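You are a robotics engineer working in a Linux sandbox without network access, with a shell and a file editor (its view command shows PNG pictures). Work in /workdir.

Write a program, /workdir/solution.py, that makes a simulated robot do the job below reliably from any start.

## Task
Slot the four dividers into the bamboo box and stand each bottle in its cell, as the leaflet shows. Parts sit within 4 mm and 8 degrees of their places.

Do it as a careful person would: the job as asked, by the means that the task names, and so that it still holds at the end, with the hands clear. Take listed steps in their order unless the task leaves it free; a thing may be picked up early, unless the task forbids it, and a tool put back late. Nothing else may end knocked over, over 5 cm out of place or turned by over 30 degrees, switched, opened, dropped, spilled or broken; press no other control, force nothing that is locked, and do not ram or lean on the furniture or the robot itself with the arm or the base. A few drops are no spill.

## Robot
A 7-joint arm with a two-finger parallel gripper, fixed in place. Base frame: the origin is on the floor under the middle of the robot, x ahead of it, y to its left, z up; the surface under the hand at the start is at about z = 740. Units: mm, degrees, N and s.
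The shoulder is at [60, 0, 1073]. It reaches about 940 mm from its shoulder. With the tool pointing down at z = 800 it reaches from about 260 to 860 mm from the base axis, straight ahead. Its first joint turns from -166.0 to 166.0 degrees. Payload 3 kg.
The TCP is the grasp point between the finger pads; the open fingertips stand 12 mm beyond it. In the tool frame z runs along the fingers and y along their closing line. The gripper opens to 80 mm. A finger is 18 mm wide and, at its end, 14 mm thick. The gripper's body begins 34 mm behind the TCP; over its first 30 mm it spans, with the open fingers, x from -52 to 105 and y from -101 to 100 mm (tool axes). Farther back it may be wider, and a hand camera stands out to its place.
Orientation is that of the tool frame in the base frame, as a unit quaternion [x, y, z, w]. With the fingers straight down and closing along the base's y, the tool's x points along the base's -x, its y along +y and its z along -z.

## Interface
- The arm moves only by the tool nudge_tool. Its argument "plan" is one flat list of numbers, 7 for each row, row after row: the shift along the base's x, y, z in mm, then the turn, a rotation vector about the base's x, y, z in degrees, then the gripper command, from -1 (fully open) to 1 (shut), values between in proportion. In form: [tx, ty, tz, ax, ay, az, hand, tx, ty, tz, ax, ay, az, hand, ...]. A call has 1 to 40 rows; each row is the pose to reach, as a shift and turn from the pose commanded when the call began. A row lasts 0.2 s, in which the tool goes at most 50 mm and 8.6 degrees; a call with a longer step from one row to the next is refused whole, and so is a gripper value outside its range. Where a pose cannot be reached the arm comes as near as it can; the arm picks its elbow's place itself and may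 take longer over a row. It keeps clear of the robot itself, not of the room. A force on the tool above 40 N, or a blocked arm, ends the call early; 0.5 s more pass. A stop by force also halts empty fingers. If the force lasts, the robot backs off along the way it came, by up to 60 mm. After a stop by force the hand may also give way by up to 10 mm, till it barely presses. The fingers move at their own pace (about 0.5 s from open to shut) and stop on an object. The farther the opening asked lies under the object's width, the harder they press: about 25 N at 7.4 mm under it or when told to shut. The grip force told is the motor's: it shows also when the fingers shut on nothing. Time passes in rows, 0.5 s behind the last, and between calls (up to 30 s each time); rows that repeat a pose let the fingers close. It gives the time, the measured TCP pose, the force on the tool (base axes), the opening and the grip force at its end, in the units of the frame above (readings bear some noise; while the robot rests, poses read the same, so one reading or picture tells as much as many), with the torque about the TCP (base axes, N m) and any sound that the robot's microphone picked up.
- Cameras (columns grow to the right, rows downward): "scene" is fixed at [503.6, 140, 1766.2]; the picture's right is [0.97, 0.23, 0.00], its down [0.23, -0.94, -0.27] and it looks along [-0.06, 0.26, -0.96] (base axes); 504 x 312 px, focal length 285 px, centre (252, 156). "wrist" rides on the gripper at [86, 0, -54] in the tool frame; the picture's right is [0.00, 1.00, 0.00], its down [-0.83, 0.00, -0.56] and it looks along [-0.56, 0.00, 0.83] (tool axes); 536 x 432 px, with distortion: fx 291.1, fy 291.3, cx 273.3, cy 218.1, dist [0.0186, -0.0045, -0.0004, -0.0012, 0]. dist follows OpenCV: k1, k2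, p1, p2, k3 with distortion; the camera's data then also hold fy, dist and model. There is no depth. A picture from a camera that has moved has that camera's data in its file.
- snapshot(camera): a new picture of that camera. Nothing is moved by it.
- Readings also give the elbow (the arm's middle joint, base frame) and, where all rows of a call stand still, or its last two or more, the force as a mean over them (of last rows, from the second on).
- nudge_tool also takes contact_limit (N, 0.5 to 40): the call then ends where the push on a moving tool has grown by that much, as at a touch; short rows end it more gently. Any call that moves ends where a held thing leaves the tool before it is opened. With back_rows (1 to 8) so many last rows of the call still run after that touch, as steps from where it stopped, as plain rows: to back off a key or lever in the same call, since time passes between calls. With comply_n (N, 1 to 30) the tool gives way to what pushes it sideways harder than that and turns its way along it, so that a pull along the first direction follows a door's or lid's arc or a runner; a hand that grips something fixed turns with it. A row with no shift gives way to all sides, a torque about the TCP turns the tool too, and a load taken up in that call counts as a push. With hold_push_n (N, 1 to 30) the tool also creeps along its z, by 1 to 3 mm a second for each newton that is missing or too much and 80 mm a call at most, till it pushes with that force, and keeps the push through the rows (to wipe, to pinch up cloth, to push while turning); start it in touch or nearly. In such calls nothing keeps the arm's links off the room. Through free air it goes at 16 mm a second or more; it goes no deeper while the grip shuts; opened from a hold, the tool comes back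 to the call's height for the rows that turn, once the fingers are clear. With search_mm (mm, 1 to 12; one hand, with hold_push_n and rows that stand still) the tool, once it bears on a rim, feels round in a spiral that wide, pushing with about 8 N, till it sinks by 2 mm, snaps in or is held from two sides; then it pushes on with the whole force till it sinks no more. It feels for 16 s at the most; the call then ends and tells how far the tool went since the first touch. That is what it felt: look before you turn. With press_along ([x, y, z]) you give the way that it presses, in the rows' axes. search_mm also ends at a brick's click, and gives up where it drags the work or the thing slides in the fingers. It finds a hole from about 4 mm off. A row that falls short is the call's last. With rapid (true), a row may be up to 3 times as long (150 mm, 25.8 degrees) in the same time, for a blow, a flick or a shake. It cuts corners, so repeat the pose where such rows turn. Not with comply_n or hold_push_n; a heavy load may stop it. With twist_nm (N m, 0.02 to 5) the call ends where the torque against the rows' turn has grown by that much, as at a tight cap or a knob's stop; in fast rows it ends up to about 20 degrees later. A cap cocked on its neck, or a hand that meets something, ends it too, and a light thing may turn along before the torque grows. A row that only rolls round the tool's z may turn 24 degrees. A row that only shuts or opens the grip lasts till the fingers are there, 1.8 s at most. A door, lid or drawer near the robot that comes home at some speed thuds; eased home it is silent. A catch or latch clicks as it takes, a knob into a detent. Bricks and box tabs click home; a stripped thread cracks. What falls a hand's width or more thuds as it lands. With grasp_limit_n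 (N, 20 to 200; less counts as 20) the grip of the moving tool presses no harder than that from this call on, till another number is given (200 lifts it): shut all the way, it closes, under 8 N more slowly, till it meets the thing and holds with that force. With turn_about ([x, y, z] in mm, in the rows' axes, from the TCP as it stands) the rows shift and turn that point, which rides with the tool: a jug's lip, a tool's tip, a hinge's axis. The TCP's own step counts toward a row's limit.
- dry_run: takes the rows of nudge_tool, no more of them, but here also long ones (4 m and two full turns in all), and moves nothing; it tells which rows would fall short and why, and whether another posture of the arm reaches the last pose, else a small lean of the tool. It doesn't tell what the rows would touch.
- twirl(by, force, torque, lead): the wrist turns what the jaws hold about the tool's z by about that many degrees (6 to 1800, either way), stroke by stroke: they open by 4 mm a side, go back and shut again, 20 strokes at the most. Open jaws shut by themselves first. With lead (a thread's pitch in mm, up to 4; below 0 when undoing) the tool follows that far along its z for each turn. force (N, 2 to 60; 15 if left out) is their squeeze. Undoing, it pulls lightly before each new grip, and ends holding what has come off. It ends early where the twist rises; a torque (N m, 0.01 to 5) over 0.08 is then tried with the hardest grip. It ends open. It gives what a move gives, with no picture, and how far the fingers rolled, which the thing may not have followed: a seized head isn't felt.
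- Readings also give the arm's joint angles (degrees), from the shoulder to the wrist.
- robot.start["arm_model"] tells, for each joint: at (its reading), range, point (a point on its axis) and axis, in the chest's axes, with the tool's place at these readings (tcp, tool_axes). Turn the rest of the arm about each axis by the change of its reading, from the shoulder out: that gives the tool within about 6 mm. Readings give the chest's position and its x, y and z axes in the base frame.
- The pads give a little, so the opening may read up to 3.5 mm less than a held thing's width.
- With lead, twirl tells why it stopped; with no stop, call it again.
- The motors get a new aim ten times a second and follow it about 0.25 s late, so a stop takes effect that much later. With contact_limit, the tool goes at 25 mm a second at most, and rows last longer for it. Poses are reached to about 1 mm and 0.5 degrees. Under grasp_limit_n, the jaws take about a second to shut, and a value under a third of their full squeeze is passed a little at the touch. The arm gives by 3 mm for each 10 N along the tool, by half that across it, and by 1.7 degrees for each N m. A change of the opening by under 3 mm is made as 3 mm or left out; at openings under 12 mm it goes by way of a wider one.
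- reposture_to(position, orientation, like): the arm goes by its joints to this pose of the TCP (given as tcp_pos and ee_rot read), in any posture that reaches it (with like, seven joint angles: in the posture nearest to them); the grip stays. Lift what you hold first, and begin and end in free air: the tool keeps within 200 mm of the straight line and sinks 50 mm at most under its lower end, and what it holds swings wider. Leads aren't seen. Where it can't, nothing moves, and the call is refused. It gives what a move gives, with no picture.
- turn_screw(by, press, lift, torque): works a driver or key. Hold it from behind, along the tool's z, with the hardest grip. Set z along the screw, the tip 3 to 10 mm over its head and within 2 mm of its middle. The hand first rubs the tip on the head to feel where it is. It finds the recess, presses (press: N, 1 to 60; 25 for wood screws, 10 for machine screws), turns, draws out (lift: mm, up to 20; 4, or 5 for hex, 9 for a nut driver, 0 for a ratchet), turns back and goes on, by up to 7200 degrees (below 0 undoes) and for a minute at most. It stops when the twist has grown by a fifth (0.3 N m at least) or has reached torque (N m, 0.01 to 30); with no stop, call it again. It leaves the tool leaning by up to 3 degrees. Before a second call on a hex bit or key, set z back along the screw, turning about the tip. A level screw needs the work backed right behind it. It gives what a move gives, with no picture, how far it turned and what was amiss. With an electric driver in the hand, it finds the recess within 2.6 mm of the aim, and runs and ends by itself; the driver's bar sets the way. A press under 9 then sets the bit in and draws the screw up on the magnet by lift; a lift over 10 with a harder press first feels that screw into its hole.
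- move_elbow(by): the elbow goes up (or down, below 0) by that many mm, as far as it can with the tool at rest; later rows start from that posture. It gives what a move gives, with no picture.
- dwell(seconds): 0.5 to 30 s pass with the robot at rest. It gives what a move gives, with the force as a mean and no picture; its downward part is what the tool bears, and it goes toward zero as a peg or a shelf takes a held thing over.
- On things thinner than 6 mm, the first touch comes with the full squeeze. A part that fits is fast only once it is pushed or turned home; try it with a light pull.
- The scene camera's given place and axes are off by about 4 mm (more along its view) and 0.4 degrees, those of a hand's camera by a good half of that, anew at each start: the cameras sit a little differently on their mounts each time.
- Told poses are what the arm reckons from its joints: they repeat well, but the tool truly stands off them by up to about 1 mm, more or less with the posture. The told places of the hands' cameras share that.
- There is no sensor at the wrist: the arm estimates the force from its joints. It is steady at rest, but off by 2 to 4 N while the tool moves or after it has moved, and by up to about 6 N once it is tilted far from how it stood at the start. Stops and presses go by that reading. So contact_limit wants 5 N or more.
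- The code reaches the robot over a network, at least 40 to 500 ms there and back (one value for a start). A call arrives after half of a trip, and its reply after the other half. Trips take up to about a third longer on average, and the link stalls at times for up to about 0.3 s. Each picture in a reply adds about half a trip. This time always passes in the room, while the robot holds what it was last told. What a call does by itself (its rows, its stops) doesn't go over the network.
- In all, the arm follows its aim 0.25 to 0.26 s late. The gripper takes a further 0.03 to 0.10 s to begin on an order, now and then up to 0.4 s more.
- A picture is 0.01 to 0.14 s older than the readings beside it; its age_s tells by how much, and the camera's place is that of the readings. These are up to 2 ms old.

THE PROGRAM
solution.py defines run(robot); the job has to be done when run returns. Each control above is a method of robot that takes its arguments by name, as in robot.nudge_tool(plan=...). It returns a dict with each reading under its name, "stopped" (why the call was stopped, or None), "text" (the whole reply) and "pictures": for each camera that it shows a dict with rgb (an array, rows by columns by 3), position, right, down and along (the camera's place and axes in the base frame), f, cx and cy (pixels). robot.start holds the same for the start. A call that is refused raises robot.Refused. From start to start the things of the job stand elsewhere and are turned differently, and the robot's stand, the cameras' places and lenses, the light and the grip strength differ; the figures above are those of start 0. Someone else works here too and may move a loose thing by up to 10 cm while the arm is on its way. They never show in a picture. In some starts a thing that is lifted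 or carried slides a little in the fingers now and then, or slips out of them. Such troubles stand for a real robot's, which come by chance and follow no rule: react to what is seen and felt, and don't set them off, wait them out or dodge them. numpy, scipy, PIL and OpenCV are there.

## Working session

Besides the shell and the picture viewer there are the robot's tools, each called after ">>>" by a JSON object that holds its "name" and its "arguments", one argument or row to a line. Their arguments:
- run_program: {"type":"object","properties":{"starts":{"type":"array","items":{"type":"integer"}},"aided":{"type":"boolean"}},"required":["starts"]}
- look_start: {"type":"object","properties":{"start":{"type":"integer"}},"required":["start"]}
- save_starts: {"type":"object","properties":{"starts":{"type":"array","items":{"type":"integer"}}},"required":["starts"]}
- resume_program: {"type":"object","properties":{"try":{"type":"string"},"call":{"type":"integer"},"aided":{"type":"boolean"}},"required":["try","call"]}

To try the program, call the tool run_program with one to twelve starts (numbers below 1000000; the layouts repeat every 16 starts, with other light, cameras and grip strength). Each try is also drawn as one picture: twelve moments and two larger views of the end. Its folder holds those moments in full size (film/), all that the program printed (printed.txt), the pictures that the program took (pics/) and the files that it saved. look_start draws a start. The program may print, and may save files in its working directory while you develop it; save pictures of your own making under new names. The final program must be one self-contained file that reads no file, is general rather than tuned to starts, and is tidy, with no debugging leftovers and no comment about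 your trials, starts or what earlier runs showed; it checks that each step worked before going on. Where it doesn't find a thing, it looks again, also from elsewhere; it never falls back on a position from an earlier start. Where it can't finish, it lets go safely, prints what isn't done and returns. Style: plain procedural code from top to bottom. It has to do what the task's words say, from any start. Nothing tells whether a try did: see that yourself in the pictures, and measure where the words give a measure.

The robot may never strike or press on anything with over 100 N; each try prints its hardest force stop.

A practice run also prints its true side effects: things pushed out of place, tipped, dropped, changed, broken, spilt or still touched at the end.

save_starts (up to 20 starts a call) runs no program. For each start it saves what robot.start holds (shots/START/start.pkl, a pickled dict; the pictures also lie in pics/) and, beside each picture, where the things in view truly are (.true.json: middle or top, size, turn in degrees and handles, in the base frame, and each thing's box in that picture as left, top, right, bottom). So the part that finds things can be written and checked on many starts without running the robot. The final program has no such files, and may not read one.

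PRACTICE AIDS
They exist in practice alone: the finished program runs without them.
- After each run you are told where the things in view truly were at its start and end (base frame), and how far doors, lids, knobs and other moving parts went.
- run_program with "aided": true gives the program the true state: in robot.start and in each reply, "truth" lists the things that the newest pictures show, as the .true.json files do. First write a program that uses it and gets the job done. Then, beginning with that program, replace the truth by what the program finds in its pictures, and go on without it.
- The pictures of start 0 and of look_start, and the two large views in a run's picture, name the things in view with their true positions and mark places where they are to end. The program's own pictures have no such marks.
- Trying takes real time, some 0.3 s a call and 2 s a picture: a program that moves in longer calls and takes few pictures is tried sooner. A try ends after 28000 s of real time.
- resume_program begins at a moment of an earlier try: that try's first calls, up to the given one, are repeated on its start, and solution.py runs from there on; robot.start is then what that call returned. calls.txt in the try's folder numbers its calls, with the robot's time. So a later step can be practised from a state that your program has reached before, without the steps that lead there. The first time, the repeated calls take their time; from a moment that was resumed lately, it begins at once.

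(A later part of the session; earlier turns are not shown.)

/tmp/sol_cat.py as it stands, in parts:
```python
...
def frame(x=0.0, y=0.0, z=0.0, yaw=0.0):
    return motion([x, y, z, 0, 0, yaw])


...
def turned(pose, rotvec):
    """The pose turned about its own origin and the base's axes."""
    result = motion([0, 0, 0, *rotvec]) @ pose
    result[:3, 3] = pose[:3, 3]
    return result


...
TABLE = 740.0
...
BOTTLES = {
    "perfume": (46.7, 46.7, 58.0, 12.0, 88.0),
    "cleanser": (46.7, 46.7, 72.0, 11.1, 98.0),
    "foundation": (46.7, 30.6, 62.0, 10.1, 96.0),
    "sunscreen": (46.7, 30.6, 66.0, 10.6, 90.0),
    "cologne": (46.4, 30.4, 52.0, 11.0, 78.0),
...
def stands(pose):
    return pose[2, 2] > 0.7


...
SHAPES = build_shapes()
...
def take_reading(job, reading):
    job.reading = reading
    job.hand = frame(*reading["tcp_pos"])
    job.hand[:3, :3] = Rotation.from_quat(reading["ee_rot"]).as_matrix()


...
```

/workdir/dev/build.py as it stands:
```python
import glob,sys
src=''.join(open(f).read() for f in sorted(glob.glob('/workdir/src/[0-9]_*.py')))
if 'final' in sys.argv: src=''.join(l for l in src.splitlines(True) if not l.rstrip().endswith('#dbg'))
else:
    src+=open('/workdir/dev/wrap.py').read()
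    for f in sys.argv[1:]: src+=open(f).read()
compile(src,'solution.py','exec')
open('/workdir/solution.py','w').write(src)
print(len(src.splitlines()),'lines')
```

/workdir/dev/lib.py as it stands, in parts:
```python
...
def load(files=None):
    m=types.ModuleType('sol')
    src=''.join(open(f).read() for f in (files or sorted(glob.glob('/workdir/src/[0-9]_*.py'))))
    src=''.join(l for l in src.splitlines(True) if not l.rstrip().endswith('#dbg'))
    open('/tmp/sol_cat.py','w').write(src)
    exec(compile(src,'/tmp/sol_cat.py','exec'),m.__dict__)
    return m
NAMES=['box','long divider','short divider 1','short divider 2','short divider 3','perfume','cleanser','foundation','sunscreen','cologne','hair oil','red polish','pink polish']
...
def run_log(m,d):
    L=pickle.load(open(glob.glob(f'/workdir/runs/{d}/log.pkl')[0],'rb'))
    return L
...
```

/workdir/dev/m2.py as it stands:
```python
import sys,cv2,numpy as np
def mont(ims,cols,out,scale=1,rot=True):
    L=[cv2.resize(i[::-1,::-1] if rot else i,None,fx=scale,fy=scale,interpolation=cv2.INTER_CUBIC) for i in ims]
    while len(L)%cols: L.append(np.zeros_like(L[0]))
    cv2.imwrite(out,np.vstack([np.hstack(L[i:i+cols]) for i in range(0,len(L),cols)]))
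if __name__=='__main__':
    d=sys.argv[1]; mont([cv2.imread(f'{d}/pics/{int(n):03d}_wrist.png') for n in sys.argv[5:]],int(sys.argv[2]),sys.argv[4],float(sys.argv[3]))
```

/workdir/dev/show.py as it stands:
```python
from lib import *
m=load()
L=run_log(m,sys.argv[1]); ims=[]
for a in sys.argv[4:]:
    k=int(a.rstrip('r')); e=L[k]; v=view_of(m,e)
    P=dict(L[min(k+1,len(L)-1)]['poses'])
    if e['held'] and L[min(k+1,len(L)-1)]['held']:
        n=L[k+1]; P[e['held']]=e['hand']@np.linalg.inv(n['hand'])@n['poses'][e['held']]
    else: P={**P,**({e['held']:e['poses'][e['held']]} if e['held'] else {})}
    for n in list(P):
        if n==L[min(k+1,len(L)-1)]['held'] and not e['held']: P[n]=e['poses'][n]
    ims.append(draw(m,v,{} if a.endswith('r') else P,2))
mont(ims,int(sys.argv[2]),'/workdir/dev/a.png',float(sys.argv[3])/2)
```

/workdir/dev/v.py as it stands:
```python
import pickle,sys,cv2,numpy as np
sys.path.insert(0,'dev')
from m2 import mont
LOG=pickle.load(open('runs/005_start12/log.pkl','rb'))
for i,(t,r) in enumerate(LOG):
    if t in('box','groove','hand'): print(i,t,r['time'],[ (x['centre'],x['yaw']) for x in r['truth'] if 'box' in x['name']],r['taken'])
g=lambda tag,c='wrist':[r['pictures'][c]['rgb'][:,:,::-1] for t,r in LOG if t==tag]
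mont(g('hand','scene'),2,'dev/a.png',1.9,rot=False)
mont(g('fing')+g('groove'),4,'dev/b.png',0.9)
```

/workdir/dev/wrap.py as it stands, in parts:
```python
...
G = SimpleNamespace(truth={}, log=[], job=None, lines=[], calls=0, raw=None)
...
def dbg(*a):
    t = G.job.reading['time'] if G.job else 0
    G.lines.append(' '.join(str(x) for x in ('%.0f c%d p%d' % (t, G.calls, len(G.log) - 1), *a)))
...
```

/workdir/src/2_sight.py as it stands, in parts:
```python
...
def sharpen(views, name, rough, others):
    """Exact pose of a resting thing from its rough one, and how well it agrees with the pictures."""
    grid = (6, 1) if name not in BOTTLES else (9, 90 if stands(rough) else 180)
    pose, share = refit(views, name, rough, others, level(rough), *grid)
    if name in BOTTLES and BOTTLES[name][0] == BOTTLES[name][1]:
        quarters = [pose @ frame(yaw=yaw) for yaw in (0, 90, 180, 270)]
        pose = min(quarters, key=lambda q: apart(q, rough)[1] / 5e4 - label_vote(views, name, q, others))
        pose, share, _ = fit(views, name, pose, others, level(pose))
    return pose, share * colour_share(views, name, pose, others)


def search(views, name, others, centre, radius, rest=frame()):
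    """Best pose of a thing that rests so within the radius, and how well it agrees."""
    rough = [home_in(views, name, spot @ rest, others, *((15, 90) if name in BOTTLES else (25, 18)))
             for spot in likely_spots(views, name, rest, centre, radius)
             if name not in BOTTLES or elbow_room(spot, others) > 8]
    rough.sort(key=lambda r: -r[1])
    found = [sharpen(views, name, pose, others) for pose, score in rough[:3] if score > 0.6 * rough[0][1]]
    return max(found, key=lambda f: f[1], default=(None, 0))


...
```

View /workdir/dev/a.png

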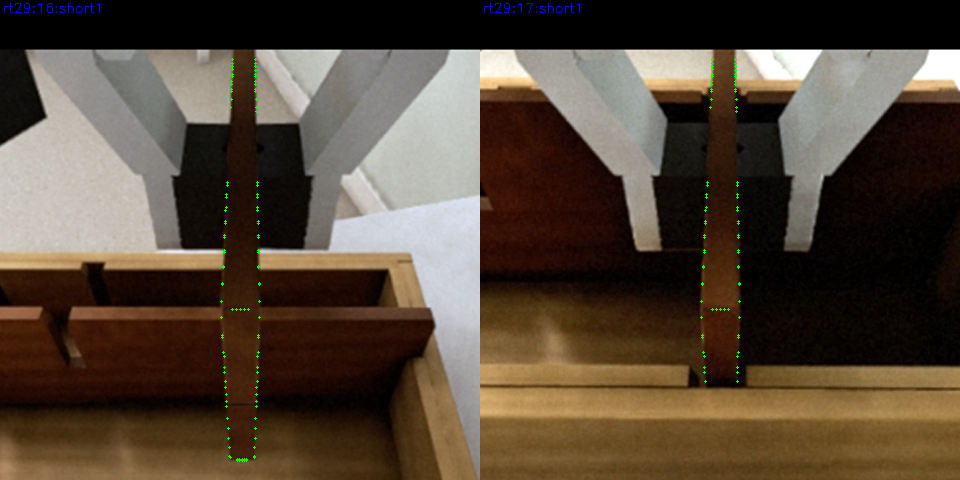

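```bash
cd /workdir/dev && cat > mkresume.py <<'EOF'
# mkresume.py run pic [lost names...]  -> /tmp/resume_tail.py
from lib import *
m=load(); L=run_log(m,sys.argv[1]); k=int(sys.argv[2]); e=L[k]
poses={n:p.round(6).tolist() for n,p in e['poses'].items()}
lost={}
for n in NAMES:
    if n not in poses or n==e['held']:
        for j in range(k,-1,-1):
            if n in L[j]['poses']: lost[n]=L[j]['poses'][n].round(6).tolist(); break
        poses.pop(n,None)
for a in sys.argv[3:]:
    n,x,y=a.split(','); lost[n]=m.frame(float(x),float(y),740).tolist(); poses.pop(n,None)
print('call',e['calls'],'lost',{n:np.round(np.array(p)[:3,3]) for n,p in lost.items()},'placed',len(e['placed']))
open('/tmp/resume_tail.py','w').write(f'''
def calibrate(job):
    job.poses = {{n: np.array(p) for n, p in {poses!r}.items()}}
    job.lost = {{n: np.array(p) for n, p in {lost!r}.items()}}
    job.placed = {e['placed']!r}
    job.mount = np.array({(np.linalg.inv(e['hand'])@e['camera']).tolist()!r})
    job.known_table = [np.array(p) for p in {[p[:2,3].tolist() for p in L[6]['poses'].values()]!r}]
    G.truth = {e['truth']!r}
_run2 = run
def run(robot):
    s = dict(robot.dwell(seconds=0.5))
    s['pictures'] = {{c: robot.snapshot(camera=c)['pictures'][c] for c in ('wrist', 'scene')}}
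    class R:
        start = s; Refused = robot.Refused
        def __getattr__(self, k): return getattr(robot, k)
    _run2(R())
''')
EOF
cat > drop_tail.py <<'EOF'

_nudge = nudge
DROPPED = []
def nudge(job, rows, **options):
    rng = getattr(G, 'rng', None) or np.random.default_rng(int(abs(job.robot.start['pictures']['wrist']['f']) * 1000)); G.rng = rng
    if not hasattr(G, 'victims'): G.victims = list(rng.permutation(VICTIMS)[:NV]); print('victims', [str(v) for v in G.victims])
    if job.held in G.victims and job.held not in DROPPED and job.hand[2, 3] > TABLE + 110 and not options and norm(rows[-1][:3]) > 60 and (norm(rows[-1][:2]) > 60 or rng.random() < 0.25):
        DROPPED.append(job.held)
        k = int(rng.uniform(0.05, FAR) * len(rows))
        plan = [float(v) for i, row in enumerate(rows[:k + 2]) for v in (*row, 1 if i < k else -0.3)]
        take_reading(job, job.robot.nudge_tool(plan=plan)); job.aim = job.hand
        dbg('FORCED DROP', job.held, job.hand[:3, 3], job.reading['width'])
        if job.reading['width'] < job.held_width + 3: take_reading(job, job.robot.nudge_tool(plan=[0.] * 6 + [-0.3]))
        rows = [np.zeros(6)]
    _nudge(job, rows, **options)
EOF
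python3 mkresume.py 011_start13 64 && cd .. && python3 dev/build.py /tmp/resume_tail.py
```

```text
call 239 lost {'cologne': array([367., 448., 740.])} placed 8
1339 lines
```

>>> {"name": "resume_program", "arguments": {
  "try": "011_start13",
  "call": 237,
  "aided": true
}}

```text
start 13: the program ran to its end; ended at 601 s after 55 calls; force stops 0; side effects: none; picture: runs/013_start13/film.png
truly, at the start (base frame, mm): bamboo box middle [56.0, 531.0, 759.0], turned -60.0 degrees; long divider middle [42.0, 806.0, 771.0], turned -45.0 degrees; short divider middle [14.0, 778.0, 771.0], turned -45.0 degrees; short divider middle [-14.0, 750.0, 771.0], turned -45.0 degrees; short divider middle [-42.0, 721.0, 771.0], turned -45.0 degrees; perfume bottle middle [149.0, 627.0, 784.0], turned 63.0 degrees; cleanser bottle middle [592.0, 463.0, 789.0], turned -104.0 degrees; foundation bottle middle [231.0, 589.0, 788.0], turned -136.0 degrees; sunscreen bottle middle [397.0, 218.0, 785.0], turned -10.0 degrees; cologne bottle middle [367.0, 449.0, 779.0], turned -130.0 degrees; hair oil bottle middle [483.0, 349.0, 782.0], turned -108.0 degrees; nail polish bottle middle [310.0, 483.0, 780.0], turned 21.0 degrees; nail polish bottle middle [359.0, 364.0, 780.0], turned 163.0 degrees; leaflet middle [435.0, 805.0, 873.0], turned -52.0 degrees
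truly, at the end (base frame, mm): bamboo box middle [57.0, 528.0, 759.0], turned -60.0 degrees; long divider middle [50.0, 524.0, 771.0], turned -60.0 degrees; short divider middle [37.0, 564.0, 771.0], turned 29.0 degrees; short divider middle [65.0, 514.0, 771.0], turned 30.0 degrees; short divider middle [85.0, 479.0, 771.0], turned 30.0 degrees; perfume bottle middle [40.0, 599.0, 792.0], turned 119.0 degrees; cleanser bottle middle [70.0, 550.0, 797.0], turned -62.0 degrees; foundation bottle middle [93.0, 507.0, 796.0], turned -151.0 degrees; sunscreen bottle middle [112.0, 472.0, 793.0], turned 29.0 degrees; cologne bottle middle [303.0, 344.0, 763.0], turned 93.0 degrees; hair oil bottle middle [483.0, 349.0, 782.0], turned -108.0 degrees; nail polish bottle middle [310.0, 483.0, 780.0], turned 21.0 degrees; nail polish bottle middle [361.0, 362.0, 780.0], turned 159.0 degrees; leaflet middle [435.0, 805.0, 873.0], turned -52.0 degrees
Stopped: the cologne could not be put in
Not done: cologne, hair oil, red polish, pink polish
cpu 15, time 601, calls 52, pictures 20
```

```bash
cd /workdir && cut -c1-200 runs/013_start13/dbg.txt | head -40
```

```text
488 c0 p-1 ===== cologne
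493 c1 p-1 move [-110.5   32.8   50.1  -10.7   -0.7  -74.5] err [ 0.17  0.11 -0.27 -0.06  0.21 -0.06] F [-1.0, -0.1, 2.4] [0.17, -0.14, -0.04] w 79.9 
496 c3 p0 move [ 181.6 -124.3   -0.1    0.    -0.1   -0. ] err [ 0.1   0.4  -0.19 -0.05  0.22 -0.22] F [-2.2, 1.0, 1.5] [-0.17, -0.13, 0.14] w 79.9 
496 c4 p1 candidates [np.float64(0.23), np.float64(0.12), np.float64(0.56), np.float64(0.0)]
496 c4 p1 spot cologne 0.56 TRUE d=[-0.7 -0.7  0.2] yaw=-0.1 tilt=90/90.0
496 c4 p1 grasp cologne [ -4.5   0.  -66.    0.   90.    0. ] 180 roll 41
501 c5 p1 move [-132.5  -40.6  -50.1    9.9   -2.8   37.1] err [ 0.29  0.05 -0.1   0.16  0.    0.15] F [-1.5, 0.3, 1.8] [-0.02, -0.04, 0.17] w 79.9 
501 c6 p2 measure cologne 0.7 TRUE d=[-0.2  0.   0.2] yaw=0.2 tilt=90/90.0
509 c7 p2 move [  -0.6    0.5 -140.3   -0.     0.1    0.3] err [-0.2   0.08  0.3  -0.08 -0.08  0.43] F [-1.7, 0.7, 2.7] [0.02, -0.07, 0.15] w 44.0 
509 c8 p3 measure cologne 0.58 TRUE d=[27.4  0.5  0.2] yaw=0.1 tilt=90/90.0
509 c8 p3 grasp cologne [  4.5   0.  -66.   -0.  -90.   -0. ] 0 roll 34
512 c9 p3 move [ 0.  0. 35. -0.  0.  0.] err [ 0.17 -0.03 -0.4   0.03 -0.13 -0.2 ] F [-2.0, 0.2, -0.7] [-0.04, -0.22, -0.01] w 79.9 
514 c10 p3 move [  0.    0.  105.3  -0.    0.   -0. ] err [ 0.5   0.3  -0.5   0.02 -0.09 -0.13] F [-0.1, 0.9, 1.0] [-0.05, 0.0, -0.14] w 79.9 
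515 c11 p3 move [-4.8 81.7 -0.2 -0.1 -0.  -0. ] err [ 0.03 -0.38  0.4  -0.16 -0.   -0.11] F [-1.9, 1.4, 2.8] [-0.22, -0.28, -0.04] w 79.9 
515 c12 p4 measure cologne 0.72 TRUE d=[-1.1 -0.3  0.2] yaw=0.3 tilt=90/90.0
515 c12 p4 grasp cologne [ -4.5   0.  -66.    0.   90.    0. ] 180 roll 41
518 c13 p4 move [  5.1 -82.4   0.1   0.   -0.1   0.2] err [ 0.14 -0.31 -0.1   0.   -0.16  0.1 ] F [-2.2, 2.2, 2.9] [-0.21, -0.03, 0.13] w 79.9 
518 c14 p5 measure cologne 0.71 TRUE d=[-0.3 -0.2  0.2] yaw=0.2 tilt=90/90.0
525 c15 p5 move [  -0.3    0.9 -140.3   -0.1   -0.    -0.1] err [-0.24 -0.42 -0.1  -0.08 -0.08 -0.06] F [-2.1, 1.0, 3.2] [-0.12, -0.01, 0.22] w 44.0 
525 c16 p6 measure cologne 0.61 TRUE d=[27.9  0.6  0.2] yaw=-0.2 tilt=90/90.0
525 c16 p6 grasp cologne [  4.5   0.  -66.   -0.  -90.   -0. ] 0 roll 34
528 c17 p6 move [ 0.  0. 35. -0.  0.  0.] err [-0.17  0.02  0.54  0.03 -0.13 -0.04] F [-0.5, 0.5, -1.5] [-0.1, -0.04, -0.1] w 79.9 
530 c18 p6 move [  0.    0.  105.5   0.    0.    0. ] err [ 0.08  0.23 -0.4  -0.06 -0.01 -0.03] F [-1.7, 1.3, 0.3] [-0.08, -0.13, -0.15] w 79.9 
532 c19 p6 move [-5.1 81.9 -0.1 -0.1 -0.  -0.4] err [-0.33 -0.28 -0.1   0.32  0.17  0.06] F [-2.9, 2.0, 2.6] [-0.37, -0.47, 0.0] w 79.9 
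532 c20 p7 measure cologne 0.8 TRUE d=[-0.9 -0.1  0.2] yaw=0.4 tilt=90/90.0
532 c20 p7 grasp cologne [ -4.5   0.  -66.    0.   90.    0. ] 180 roll 41
534 c21 p7 move [  5.  -82.7  -0.    0.1   0.1   0.6] err [-0.17  0.22 -0.7   0.   -0.16  0.11] F [-1.6, 1.4, 0.6] [-0.22, -0.01, -0.05] w 79.9 
534 c22 p8 measure cologne 0.71 TRUE d=[-0.4 -0.1  0.2] yaw=0.4 tilt=90/90.0
542 c23 p8 move [   0.1    0.4 -140.5   -0.1   -0.     0.1] err [-0.06 -0.13  0.01 -0.16 -0.01  0.25] F [-1.6, 2.5, 3.5] [-0.28, -0.27, 0.19] w 44.0 
542 c24 p9 measure cologne 0.54 TRUE d=[27.6  0.9  0.2] yaw=0.5 tilt=90/90.0
542 c24 p9 grasp cologne [  4.5   0.  -66.   -0.  -90.   -0. ] 0 roll 34
545 c25 p9 move [ 0.  0. 35. -0.  0. -0.] err [0.33 0.44 0.6  0.06 0.   0.16] F [-1.6, 1.3, 0.5] [-0.2, -0.18, -0.09] w 79.9 
547 c26 p9 move [  0.    0.  105.5  -0.    0.   -0. ] err [-0.06 -0.23 -0.4   0.04  0.    0.11] F [-2.5, -0.2, -0.7] [0.0, -0.18, -0.18] w 79.9 
548 c27 p9 move [-5.8 81.9 -0.1  0.  -0.   0.3] err [-0.15 -0.02  0.    0.31  0.33 -0.06] F [-2.0, 0.6, 1.8] [-0.05, -0.23, 0.03] w 79.9 
548 c28 p10 measure cologne 0.78 TRUE d=[-0.7 -0.1  0.2] yaw=0.3 tilt=90/90.0
548 c28 p10 grasp cologne [ -4.5   0.  -66.    0.   90.    0. ] 180 roll 41
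551 c29 p10 move [  5.7 -82.2   0.    0.1   0.1  -0.3] err [ 0.02 -0.08 -0.5  -0.16 -0.17 -0.38] F [-1.4, 1.9, 1.9] [-0.29, -0.04, -0.08] w 79.9 
551 c30 p11 measure cologne 0.7 TRUE d=[-0.1 -0.2  0.2] yaw=0.2 tilt=90/90.0
558 c31 p11 move [  -0.1    0.6 -140.5   -0.1   -0.1   -0.2] err [-0.08  0.08  0.41 -0.16 -0.01  0.14] F [-0.4, -1.2, 3.2] [0.07, -0.04, 0.16] w 44.0 
558 c32 p12 measure cologne 0.58 TRUE d=[27.5  0.6  0.2] yaw=0.0 tilt=90/90.0
```

```bash
cd /workdir && python3 - <<'EOF'
import re
p='src/2_sight.py'; s=open(p).read()
s=s.replace("(9, 90 if stands(rough) else 180)","(9, 90 if stands(rough) else 12)")
s=s.replace('''    found = [sharpen(views, name, pose, others) for pose, score in rough[:3] if score > 0.6 * rough[0][1]]
    return max(found, key=lambda f: f[1], default=(None, 0))
''','''    poses = [pose for pose, score in rough[:3] if score > 0.6 * rough[0][1]]
    if not stands(rest):
        middle = frame(*SHAPES[name][0, :3])
        poses += [turned(pose @ middle, (0, 0, 180)) @ inv(middle) for pose in poses]
    return max((sharpen(views, name, pose, others) for pose in poses), key=lambda f: f[1], default=(None, 0))
''')
s=s.replace("    if name in BOTTLES and BOTTLES[name][0] == BOTTLES[name][1]:\n        quarters","    if name in BOTTLES and BOTTLES[name][0] == BOTTLES[name][1] and stands(pose):\n        quarters")
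open(p,'w').write(s)
EOF
python3 dev/build.py /tmp/resume_tail.py
```

```text
1342 lines
```

>>> {"name": "resume_program", "arguments": {
  "try": "011_start13",
  "call": 237,
  "aided": true
}}

```text
start 13: the program ran to its end; ended at 690 s after 106 calls; force stops 0; side effects: none; picture: runs/014_start13/film.png
truly, at the start (base frame, mm): bamboo box middle [56.0, 531.0, 759.0], turned -60.0 degrees; long divider middle [42.0, 806.0, 771.0], turned -45.0 degrees; short divider middle [14.0, 778.0, 771.0], turned -45.0 degrees; short divider middle [-14.0, 750.0, 771.0], turned -45.0 degrees; short divider middle [-42.0, 721.0, 771.0], turned -45.0 degrees; perfume bottle middle [149.0, 627.0, 784.0], turned 63.0 degrees; cleanser bottle middle [592.0, 463.0, 789.0], turned -104.0 degrees; foundation bottle middle [231.0, 589.0, 788.0], turned -136.0 degrees; sunscreen bottle middle [397.0, 218.0, 785.0], turned -10.0 degrees; cologne bottle middle [367.0, 449.0, 779.0], turned -130.0 degrees; hair oil bottle middle [483.0, 349.0, 782.0], turned -108.0 degrees; nail polish bottle middle [310.0, 483.0, 780.0], turned 21.0 degrees; nail polish bottle middle [359.0, 364.0, 780.0], turned 163.0 degrees; leaflet middle [435.0, 805.0, 873.0], turned -52.0 degrees
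truly, at the end (base frame, mm): bamboo box middle [57.0, 528.0, 759.0], turned -60.0 degrees; long divider middle [50.0, 525.0, 771.0], turned -60.0 degrees; short divider middle [37.0, 564.0, 771.0], turned 29.0 degrees; short divider middle [65.0, 514.0, 771.0], turned 30.0 degrees; short divider middle [85.0, 479.0, 771.0], turned 30.0 degrees; perfume bottle middle [40.0, 599.0, 792.0], turned 119.0 degrees; cleanser bottle middle [70.0, 550.0, 797.0], turned -62.0 degrees; foundation bottle middle [93.0, 507.0, 796.0], turned -151.0 degrees; sunscreen bottle middle [112.0, 472.0, 793.0], turned 29.0 degrees; cologne bottle middle [-3.0, 574.0, 787.0], turned -60.0 degrees; hair oil bottle middle [25.0, 524.0, 790.0], turned -60.0 degrees; nail polish bottle middle [49.0, 482.0, 788.0], turned 119.0 degrees; nail polish bottle middle [73.0, 448.0, 788.0], turned 120.0 degrees; leaflet middle [435.0, 805.0, 873.0], turned -52.0 degrees
Not done: nothing
cpu 12, time 690, calls 103, pictures 28
```

```bash
cd /workdir && grep -v " move " runs/014_start13/dbg.txt | cut -c1-190 | head -32; cd dev; python3 show.py 014_start13 3 0.7 3 4 5 6 7 8
```

```text
488 c0 p-1 ===== cologne
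488 c1 p-1 TEXT [256.6, 481.0, 1000.3] [-1.3, 1.0, 2.4] None ['heard: thud']
496 c4 p1 candidates [np.float64(0.6), np.float64(0.16), np.float64(0.29), np.float64(0.0)]
496 c4 p1 spot cologne 0.6 TRUE d=[0.1 1.  0. ] yaw=0.1 tilt=0/0.0
496 c4 p1 grasp cologne [ -0.   0. -69.   0.   0.   0.] 80 roll 74
503 c6 p2 measure cologne 0.58 TRUE d=[0.5 0.5 0. ] yaw=-0.0 tilt=0/0.0
509 c8 p3 measure cologne 0.61 TRUE d=[0.7 0.5 0. ] yaw=0.2 tilt=0/0.0
515 c11 p3 shut 21.8 44.4 [-1.0, 1.2, 2.2]
522 c15 p4 held cologne 0.92 change [-0.71 -0.25  0.81 -0.11  0.1  -0.06] TRUE d=[0.4 0.3 0.9] yaw=-0.5 tilt=0/0.1
522 c15 p4 measure box 0.95 TRUE d=[0.1 0.3 0.2] yaw=-0.5 tilt=0/0.0
526 c17 p5 held cologne 0.9 change [ 0.02 -0.08  0.08  0.3  -0.16 -0.07] TRUE d=[ 0.3 -0.2  1.2] yaw=-0.6 tilt=0/0.4
526 c17 p5 measure box 0.94 TRUE d=[0.5 0.3 0.2] yaw=-0.6 tilt=0/0.0
532 c21 p5 TEXT [-2.7, 574.5, 817.6] [-3.2, 2.3, 3.7] stopped in row 7: the force on the tool changed by []
534 c21 p5 seat [ 0.08  0.88  0.81  0.2  -0.07 -0.03]
546 c28 p7 inspect box 0.92 TRUE d=[-0.2  1.   0.2] yaw=-0.4 tilt=0/0.0
546 c28 p7 inspect cologne share 0.90 colour 0.65 [-0.24  0.95  0.37 -0.18  0.14  0.09] TRUE d=[0.1 0.9 0.6] yaw=-0.3 tilt=0/0.2
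546 c28 p7 ===== hair oil
546 c28 p7 grasp hair oil [ -0.   0. -75.   0.   0.   0.] 80 roll 112
551 c30 p8 measure hair oil 0.49 TRUE d=[-0.1 -0.2  0. ] yaw=0.0 tilt=0/0.0
556 c32 p9 measure hair oil 0.52 TRUE d=[ 0.1 -0.1  0. ] yaw=0.5 tilt=0/0.0
562 c35 p9 shut 17.8 43.8 [-1.1, 1.2, 3.2]
570 c39 p10 held hair oil 0.91 change [-0.8  -0.    0.84 -0.26 -0.32  0.33] TRUE d=[1.2 0.  0.8] yaw=-1.1 tilt=0/0.5
570 c39 p10 measure box 0.93 TRUE d=[0.3 0.2 0.2] yaw=-0.4 tilt=0/0.0
574 c41 p11 held hair oil 0.88 change [-0.25 -0.46  0.32 -0.27 -0.06  0.3 ] TRUE d=[0.1 0.8 1. ] yaw=-0.9 tilt=0/0.1
574 c41 p11 measure box 0.9 TRUE d=[0.4 0.6 0.2] yaw=-0.5 tilt=0/0.0
580 c45 p11 TEXT [24.9, 525.2, 823.2] [-0.7, 2.8, 2.3] stopped in row 7: the force on the tool changed by []
582 c45 p11 seat [ 0.52  0.87  0.84  0.16 -0.04 -0.29]
594 c52 p13 inspect box 0.91 TRUE d=[-0.1  0.9  0.2] yaw=-0.4 tilt=0/0.0
594 c52 p13 inspect hair oil share 0.87 colour 0.57 [ 0.37  1.79  0.69 -0.35 -0.38 -0.32] TRUE d=[-0.4  0.1  0.9] yaw=-0.7 tilt=0/0.5
594 c52 p13 ===== red polish
594 c52 p13 grasp red polish [ -0.   0. -71.   0.   0.   0.] 90 roll 50
598 c54 p14 measure red polish 0.55 TRUE d=[ 0.2 -0.2  0. ] yaw=-0.3 tilt=0/0.0
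```

View /workdir/dev/a.png

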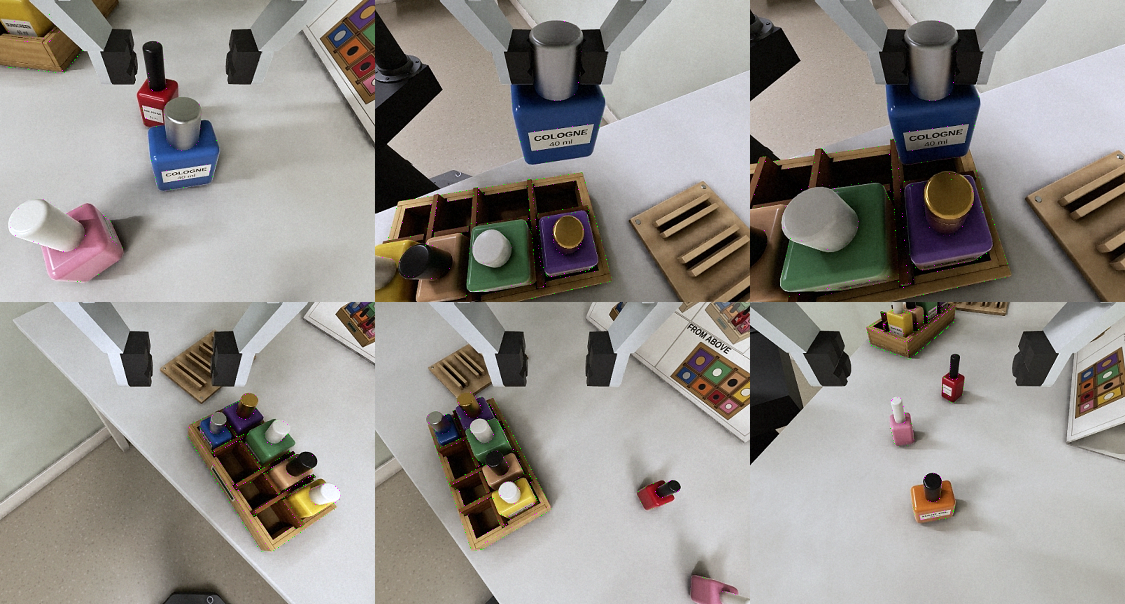

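```bash
cd /workdir && echo "VICTIMS = list(BOTTLES); NV = 4; FAR = 0.8" > /tmp/v.py && python3 dev/build.py dev/drop_tail.py /tmp/v.py
```

```text
1342 lines
```

>>> {"name": "run_program", "arguments": {
  "starts": [17,18,19,24,27,28],
  "aided": true
}}

```text
start 17: the program ran to its end; ended at 437 s after 228 calls; force stops 0; side effects: none; picture: runs/015_start17/film.png
truly, at the start (base frame, mm): bamboo box middle [476.0, 409.0, 759.0], turned 35.0 degrees; long divider middle [360.0, 700.0, 771.0], turned -45.0 degrees; short divider middle [332.0, 672.0, 771.0], turned -45.0 degrees; short divider middle [304.0, 644.0, 771.0], turned -45.0 degrees; short divider middle [276.0, 615.0, 771.0], turned -45.0 degrees; perfume bottle middle [704.0, 266.0, 784.0], turned -114.0 degrees; cleanser bottle middle [563.0, 273.0, 789.0], turned 34.0 degrees; foundation bottle middle [736.0, 199.0, 788.0], turned 27.0 degrees; sunscreen bottle middle [457.0, 572.0, 785.0], turned -1.0 degrees; cologne bottle middle [637.0, 462.0, 779.0], turned 141.0 degrees; hair oil bottle middle [770.0, 63.0, 782.0], turned 16.0 degrees; nail polish bottle middle [363.0, 551.0, 780.0], turned -80.0 degrees; nail polish bottle middle [805.0, 414.0, 780.0], turned -110.0 degrees
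truly, at the end (base frame, mm): bamboo box middle [478.0, 410.0, 759.0], turned 35.0 degrees; long divider middle [483.0, 403.0, 771.0], turned 35.0 degrees; short divider middle [445.0, 386.0, 771.0], turned 125.0 degrees; short divider middle [492.0, 419.0, 771.0], turned 125.0 degrees; short divider middle [525.0, 443.0, 771.0], turned 125.0 degrees; perfume bottle middle [410.0, 388.0, 792.0], turned -145.0 degrees; cleanser bottle middle [500.0, 362.0, 827.0], turned 37.0 degrees; foundation bottle middle [736.0, 199.0, 788.0], turned 27.0 degrees; sunscreen bottle middle [457.0, 572.0, 785.0], turned -1.0 degrees; cologne bottle middle [637.0, 462.0, 779.0], turned 141.0 degrees; hair oil bottle middle [770.0, 63.0, 782.0], turned 16.0 degrees; nail polish bottle middle [363.0, 551.0, 780.0], turned -80.0 degrees; nail polish bottle middle [805.0, 414.0, 780.0], turned -110.0 degrees
victims ['sunscreen', 'cleanser', 'hair oil', 'perfume']
short divider 2: it slipped out of the fingers
perfume: it slipped out of the fingers
cleanser: it slipped out of the fingers
cleanser: it slipped out of the fingers
Stopped: cannot find: cleanser
Not done: cleanser, foundation, sunscreen, cologne, hair oil, red polish, pink polish
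cpu 50, time 437, calls 228, pictures 67

start 18: the program ran to its end; ended at 659 s after 306 calls; force stops 0; side effects: none; picture: runs/015_start18/film.png
truly, at the start (base frame, mm): bamboo box middle [408.0, 557.0, 759.0], turned 131.0 degrees; long divider middle [219.0, 700.0, 771.0], turned -45.0 degrees; short divider middle [191.0, 672.0, 771.0], turned -45.0 degrees; short divider middle [163.0, 643.0, 771.0], turned -45.0 degrees; short divider middle [134.0, 615.0, 771.0], turned -45.0 degrees; perfume bottle middle [390.0, 408.0, 784.0], turned -18.0 degrees; cleanser bottle middle [777.0, 368.0, 789.0], turned -27.0 degrees; foundation bottle middle [564.0, 127.0, 788.0], turned -136.0 degrees; sunscreen bottle middle [424.0, 328.0, 785.0], turned 98.0 degrees; cologne bottle middle [482.0, 279.0, 779.0], turned -76.0 degrees; hair oil bottle middle [654.0, 384.0, 782.0], turned -87.0 degrees; nail polish bottle middle [324.0, 316.0, 780.0], turned -24.0 degrees; nail polish bottle middle [458.0, 169.0, 780.0], turned 159.0 degrees
truly, at the end (base frame, mm): bamboo box middle [406.0, 560.0, 759.0], turned 132.0 degrees; long divider middle [412.0, 566.0, 771.0], turned 131.0 degrees; short divider middle [433.0, 529.0, 771.0], turned -139.0 degrees; short divider middle [395.0, 572.0, 771.0], turned -139.0 degrees; short divider middle [368.0, 603.0, 771.0], turned -139.0 degrees; perfume bottle middle [375.0, 395.0, 763.0], turned -40.0 degrees; cleanser bottle middle [777.0, 368.0, 789.0], turned -27.0 degrees; foundation bottle middle [564.0, 127.0, 788.0], turned -136.0 degrees; sunscreen bottle middle [424.0, 328.0, 785.0], turned 98.0 degrees; cologne bottle middle [482.0, 279.0, 779.0], turned -76.0 degrees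; hair oil bottle middle [654.0, 384.0, 782.0], turned -87.0 degrees; nail polish bottle middle [601.0, 275.0, 780.0], turned -45.0 degrees; nail polish bottle middle [458.0, 169.0, 780.0], turned 159.0 degrees
victims ['sunscreen', 'cleanser', 'hair oil', 'perfume']
perfume: it slipped out of the fingers
Stopped: the perfume could not be put in
Not done: perfume, cleanser, foundation, sunscreen, cologne, hair oil, red polish, pink polish
cpu 54, time 659, calls 306, pictures 79

start 19: the program ran to its end; ended at 677 s after 298 calls; force stops 0; side effects: none; picture: runs/015_start19/film.png
truly, at the start (base frame, mm): bamboo box middle [299.0, 470.0, 759.0], turned 108.0 degrees; long divider middle [184.0, 735.0, 771.0], turned -45.0 degrees; short divider middle [156.0, 707.0, 771.0], turned -45.0 degrees; short divider middle [127.0, 679.0, 771.0], turned -45.0 degrees; short divider middle [99.0, 651.0, 771.0], turned -45.0 degrees; perfume bottle middle [601.0, 445.0, 784.0], turned -146.0 degrees; cleanser bottle middle [486.0, 154.0, 789.0], turned -134.0 degrees; foundation bottle middle [676.0, 376.0, 788.0], turned 155.0 degrees; sunscreen bottle middle [398.0, 309.0, 785.0], turned 45.0 degrees; cologne bottle middle [604.0, 283.0, 779.0], turned -125.0 degrees; hair oil bottle middle [465.0, 244.0, 782.0], turned -19.0 degrees; nail polish bottle middle [505.0, 510.0, 780.0], turned 8.0 degrees; nail polish bottle middle [332.0, 254.0, 780.0], turned -137.0 degrees; leaflet middle [550.0, 713.0, 873.0], turned -44.0 degrees
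truly, at the end (base frame, mm): bamboo box middle [299.0, 473.0, 759.0], turned 108.0 degrees; long divider middle [306.0, 476.0, 771.0], turned 108.0 degrees; short divider middle [312.0, 434.0, 771.0], turned -162.0 degrees; short divider middle [294.0, 489.0, 771.0], turned -162.0 degrees; short divider middle [281.0, 527.0, 771.0], turned -161.0 degrees; perfume bottle middle [462.0, 389.0, 763.0], turned -79.0 degrees; foundation bottle middle [676.0, 376.0, 788.0], turned 155.0 degrees; sunscreen bottle middle [398.0, 309.0, 785.0], turned 45.0 degrees; cologne bottle middle [604.0, 283.0, 779.0], turned -125.0 degrees; hair oil bottle middle [465.0, 244.0, 782.0], turned -19.0 degrees; nail polish bottle middle [525.0, 326.0, 780.0], turned 1.0 degrees; nail polish bottle middle [332.0, 254.0, 780.0], turned -137.0 degrees; leaflet middle [550.0, 713.0, 873.0], turned -44.0 degrees
victims ['sunscreen', 'cleanser', 'hair oil', 'perfume']
perfume: it slipped out of the fingers
Stopped: the perfume could not be put in
Not done: perfume, cleanser, foundation, sunscreen, cologne, hair oil, red polish, pink polish
cpu 42, time 677, calls 298, pictures 71

start 24: the program ran to its end; ended at 698 s after 393 calls; force stops 0; side effects: organizer purple was dropped, not set down; organizer orange was dropped, not set down; organizer yellow was dropped, not set down; picture: runs/015_start24/film.png
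truly, at the start (base frame, mm): bamboo box middle [389.0, 333.0, 759.0], turned -172.0 degrees; long divider middle [254.0, 665.0, 771.0], turned -45.0 degrees; short divider middle [226.0, 636.0, 771.0], turned -45.0 degrees; short divider middle [198.0, 608.0, 771.0], turned -45.0 degrees; short divider middle [170.0, 580.0, 771.0], turned -45.0 degrees; perfume bottle middle [481.0, 488.0, 784.0], turned 35.0 degrees; cleanser bottle middle [631.0, 81.0, 789.0], turned 70.0 degrees; foundation bottle middle [532.0, 227.0, 788.0], turned 175.0 degrees; sunscreen bottle middle [377.0, 553.0, 785.0], turned -30.0 degrees; cologne bottle middle [738.0, 290.0, 779.0], turned 48.0 degrees; hair oil bottle middle [454.0, 146.0, 782.0], turned 115.0 degrees; nail polish bottle middle [722.0, 50.0, 780.0], turned -84.0 degrees; nail polish bottle middle [575.0, 145.0, 780.0], turned -78.0 degrees
truly, at the end (base frame, mm): bamboo box middle [387.0, 334.0, 759.0], turned -172.0 degrees; long divider middle [386.0, 342.0, 771.0], turned -172.0 degrees; short divider middle [427.0, 340.0, 771.0], turned -82.0 degrees; short divider middle [371.0, 332.0, 771.0], turned -82.0 degrees; short divider middle [331.0, 326.0, 771.0], turned -82.0 degrees; perfume bottle middle [458.0, 324.0, 792.0], turned 8.0 degrees; cleanser bottle middle [400.0, 318.0, 797.0], turned 8.0 degrees; foundation bottle middle [352.0, 309.0, 796.0], turned -82.0 degrees; sunscreen bottle middle [314.0, 303.0, 793.0], turned 96.0 degrees; cologne bottle middle [450.0, 372.0, 787.0], turned 8.0 degrees; hair oil bottle middle [394.0, 364.0, 790.0], turned -171.0 degrees; nail polish bottle middle [347.0, 357.0, 788.0], turned 8.0 degrees; nail polish bottle middle [306.0, 352.0, 788.0], turned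 9.0 degrees
victims ['sunscreen', 'cleanser', 'hair oil', 'perfume']
perfume: it slipped out of the fingers
cleanser: it slipped out of the fingers
sunscreen: it slipped out of the fingers
hair oil: it slipped out of the fingers
Not done: nothing
cpu 51, time 698, calls 393, pictures 103

start 27: the program ran to its end; ended at 289 s after 149 calls; force stops 0; side effects: none; picture: runs/015_start27/film.png
truly, at the start (base frame, mm): bamboo box middle [561.0, 358.0, 759.0], turned 96.0 degrees; long divider middle [550.0, 590.0, 771.0], turned -90.0 degrees; short divider middle [510.0, 590.0, 771.0], turned -90.0 degrees; short divider middle [470.0, 590.0, 771.0], turned -90.0 degrees; short divider middle [430.0, 590.0, 771.0], turned -90.0 degrees; perfume bottle middle [351.0, 163.0, 784.0], turned 179.0 degrees; cleanser bottle middle [652.0, -160.0, 789.0], turned -86.0 degrees; foundation bottle middle [491.0, -100.0, 788.0], turned -108.0 degrees; sunscreen bottle middle [483.0, 122.0, 785.0], turned -143.0 degrees; cologne bottle middle [574.0, 177.0, 779.0], turned -155.0 degrees; hair oil bottle middle [390.0, 33.0, 782.0], turned 25.0 degrees; nail polish bottle middle [349.0, -46.0, 780.0], turned 104.0 degrees; nail polish bottle middle [404.0, 346.0, 780.0], turned 29.0 degrees
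truly, at the end (base frame, mm): bamboo box middle [561.0, 361.0, 759.0], turned 96.0 degrees; long divider middle [569.0, 362.0, 771.0], turned 96.0 degrees; short divider middle [565.0, 320.0, 771.0], turned -174.0 degrees; short divider middle [560.0, 377.0, 771.0], turned -174.0 degrees; short divider middle [555.0, 418.0, 771.0], turned -174.0 degrees; perfume bottle middle [387.0, 149.0, 763.0], turned 105.0 degrees; cleanser bottle middle [652.0, -160.0, 789.0], turned -86.0 degrees; foundation bottle middle [491.0, -100.0, 788.0], turned -108.0 degrees; sunscreen bottle middle [483.0, 122.0, 785.0], turned -143.0 degrees; cologne bottle middle [574.0, 177.0, 779.0], turned -155.0 degrees; hair oil bottle middle [390.0, 33.0, 782.0], turned 25.0 degrees; nail polish bottle middle [404.0, 346.0, 780.0], turned 29.0 degrees; leaflet middle [798.0, 246.0, 873.0], turned -80.0 degrees
victims ['sunscreen', 'cleanser', 'hair oil', 'perfume']
perfume: it slipped out of the fingers
Stopped: no grasp serves for the perfume
Not done: perfume, cleanser, foundation, sunscreen, cologne, hair oil, red polish, pink polish
cpu 25, time 288, calls 149, pictures 39

start 28: the program ran to its end; ended at 809 s after 423 calls; force stops 0; side effects: none; picture: runs/015_start28/film.png
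truly, at the start (base frame, mm): bamboo box middle [418.0, 485.0, 759.0], turned -15.0 degrees; long divider middle [255.0, 665.0, 771.0], turned -45.0 degrees; short divider middle [226.0, 636.0, 771.0], turned -45.0 degrees; short divider middle [198.0, 608.0, 771.0], turned -45.0 degrees; short divider middle [170.0, 580.0, 771.0], turned -45.0 degrees; perfume bottle middle [746.0, 139.0, 784.0], turned 109.0 degrees; cleanser bottle middle [476.0, 275.0, 789.0], turned 153.0 degrees; foundation bottle middle [582.0, 385.0, 788.0], turned 178.0 degrees; sunscreen bottle middle [243.0, 377.0, 785.0], turned 18.0 degrees; cologne bottle middle [537.0, 303.0, 779.0], turned 130.0 degrees; hair oil bottle middle [597.0, 112.0, 782.0], turned 125.0 degrees; nail polish bottle middle [365.0, 271.0, 780.0], turned 128.0 degrees; nail polish bottle middle [462.0, 134.0, 780.0], turned -147.0 degrees
truly, at the end (base frame, mm): bamboo box middle [421.0, 485.0, 759.0], turned -15.0 degrees; long divider middle [418.0, 477.0, 771.0], turned -15.0 degrees; short divider middle [381.0, 496.0, 771.0], turned 75.0 degrees; short divider middle [436.0, 481.0, 771.0], turned 75.0 degrees; short divider middle [476.0, 471.0, 771.0], turned 75.0 degrees; perfume bottle middle [359.0, 522.0, 792.0], turned 165.0 degrees; cleanser bottle middle [414.0, 508.0, 797.0], turned 166.0 degrees; foundation bottle middle [461.0, 495.0, 796.0], turned -105.0 degrees; sunscreen bottle middle [637.0, 249.0, 755.0], turned 90.0 degrees; cologne bottle middle [500.0, 249.0, 779.0], turned 135.0 degrees; hair oil bottle middle [597.0, 112.0, 782.0], turned 125.0 degrees; nail polish bottle middle [365.0, 271.0, 780.0], turned 128.0 degrees; nail polish bottle middle [462.0, 134.0, 780.0],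 turned -147.0 degrees; leaflet middle [623.0, 647.0, 873.0], turned -50.0 degrees
victims ['sunscreen', 'cleanser', 'hair oil', 'perfume']
perfume: it slipped out of the fingers
perfume: it slipped out of the fingers
cleanser: it slipped out of the fingers
foundation: it slipped out of the fingers
sunscreen: it slipped out of the fingers
sunscreen: it slipped out of the fingers
cologne: it slipped out of the fingers
Stopped: the sunscreen could not be put in
Not done: sunscreen, cologne, hair oil, red polish, pink polish
cpu 62, time 809, calls 423, pictures 107
```

```bash
cd /workdir && for s in 17 18 ; do echo == $s; grep -E "FORCED|TROUBLE|spot|grasp|gone|=====" runs/015_start$s/dbg.txt | tail -n +21 | sed 's/np.float64//g' | cut -c1-150 | head -48; done
```

```text
== 17
233 c112 p30 ===== short divider 3
233 c112 p30 grasp short divider 3 [-25.   0. -39.   0.   0.   0.] 180 roll 62
288 c139 p37 ===== perfume
288 c139 p37 grasp perfume [ -0.   0. -79.  -0.   0.  -0.] 30 roll 73
306 c149 p39 FORCED DROP perfume [536.4 334.2 949.9] 51.9
308 c150 p39 TROUBLE perfume it slipped out of the fingers
312 c154 p41 spot perfume 0.55 TRUE d=[-0.4  0.3  0. ] yaw=-0.3 tilt=0/0.0
312 c154 p41 grasp perfume [ -0.   0. -79.  -0.  -0.  -0.] 10 roll 34
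351 c178 p47 ===== cleanser
351 c178 p47 grasp cleanser [ -0.   0. -89.  -0.  -0.  -0.] 40 roll 46
366 c187 p49 TROUBLE cleanser it slipped out of the fingers
370 c191 p51 spot cleanser 0.6 TRUE d=[-0.1  0.2  0. ] yaw=0.1 tilt=0/0.0
370 c191 p51 grasp cleanser [ -0.   0. -89.  -0.  -0.  -0.] 40 roll 49
389 c201 p53 FORCED DROP cleanser [464.1 408.5 950. ] 51.9
390 c202 p53 TROUBLE cleanser it slipped out of the fingers
394 c206 p55 spot cleanser 0.09 TRUE d=[  9.3 -15.8 -38. ] yaw=-5.0 tilt=0/0.0
404 c212 p58 spot cleanser 0.11 TRUE d=[ -16.8 -692.4  -63.6] yaw=11.4 tilt=0/90.0
421 c220 p62 spot cleanser 0.09 TRUE d=[ -17.3 -706.1  -63.7] yaw=27.4 tilt=0/90.0
437 c228 p66 spot cleanser 0.14 TRUE d=[ 39.1   0.1 -63.6] yaw=-44.3 tilt=0/90.0
== 18
239 c120 p33 grasp perfume [ -0.   0. -79.   0.  -0.   0.] -50 roll 61
257 c130 p35 FORCED DROP perfume [425.1 473.4 950.1] 52.0
258 c131 p35 TROUBLE perfume it slipped out of the fingers
262 c135 p37 spot perfume 0.71 TRUE d=[-0.5 -0.1  0.4] yaw=17.0 tilt=90/90.0
262 c135 p37 grasp red polish [ -0.   0. -71.  -0.   0.   0.] 120 roll 46
298 c151 p40 grasp perfume [  2.89   0.   -79.45   0.   -40.     0.  ] -90 roll 178
332 c167 p44 spot perfume 0.64 TRUE d=[-0.5  0.2  0.4] yaw=6.4 tilt=90/90.0
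332 c167 p44 grasp perfume [  2.89   0.   -79.45   0.   -40.     0.  ] -90 roll 178
370 c183 p48 spot perfume 0.63 TRUE d=[-0.4  0.1  0.4] yaw=13.1 tilt=90/90.0
370 c183 p48 grasp perfume [  2.89   0.   -79.45   0.   -40.     0.  ] -90 roll 178
407 c199 p52 spot perfume 0.62 TRUE d=[-0.6  0.2  0.4] yaw=-14.7 tilt=90/90.0
407 c199 p52 grasp perfume [  2.89   0.   -79.45   0.   -40.     0.  ] -90 roll 178
444 c215 p56 spot perfume 0.63 TRUE d=[-0.6  0.2  0.4] yaw=-17.7 tilt=90/90.0
444 c215 p56 grasp perfume [  2.89   0.   -79.45   0.   -40.     0.  ] -90 roll 178
482 c231 p60 spot perfume 0.62 TRUE d=[-0.3  0.1  0.4] yaw=-12.8 tilt=90/90.0
482 c231 p60 grasp perfume [  2.89   0.   -79.45   0.   -40.     0.  ] -90 roll 178
520 c247 p64 spot perfume 0.63 TRUE d=[-0.6  0.2  0.3] yaw=-13.8 tilt=90/90.0
520 c247 p64 grasp perfume [  2.89   0.   -79.45   0.   -40.     0.  ] -90 roll 178
557 c263 p68 spot perfume 0.62 TRUE d=[-0.4  0.1  0.4] yaw=-2.8 tilt=90/90.0
557 c263 p68 grasp perfume [  2.89   0.   -79.45   0.   -40.     0.  ] -90 roll 178
595 c279 p72 spot perfume 0.61 TRUE d=[-0.5  0.4  0.4] yaw=9.6 tilt=90/90.0
595 c279 p72 grasp perfume [  2.89   0.   -79.45   0.   -40.     0.  ] -90 roll 178
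632 c295 p76 spot perfume 0.62 TRUE d=[-0.5  0.2  0.4] yaw=5.1 tilt=90/90.0
632 c295 p76 grasp perfume [  2.89   0.   -79.45   0.   -40.     0.  ] -90 roll 178
```

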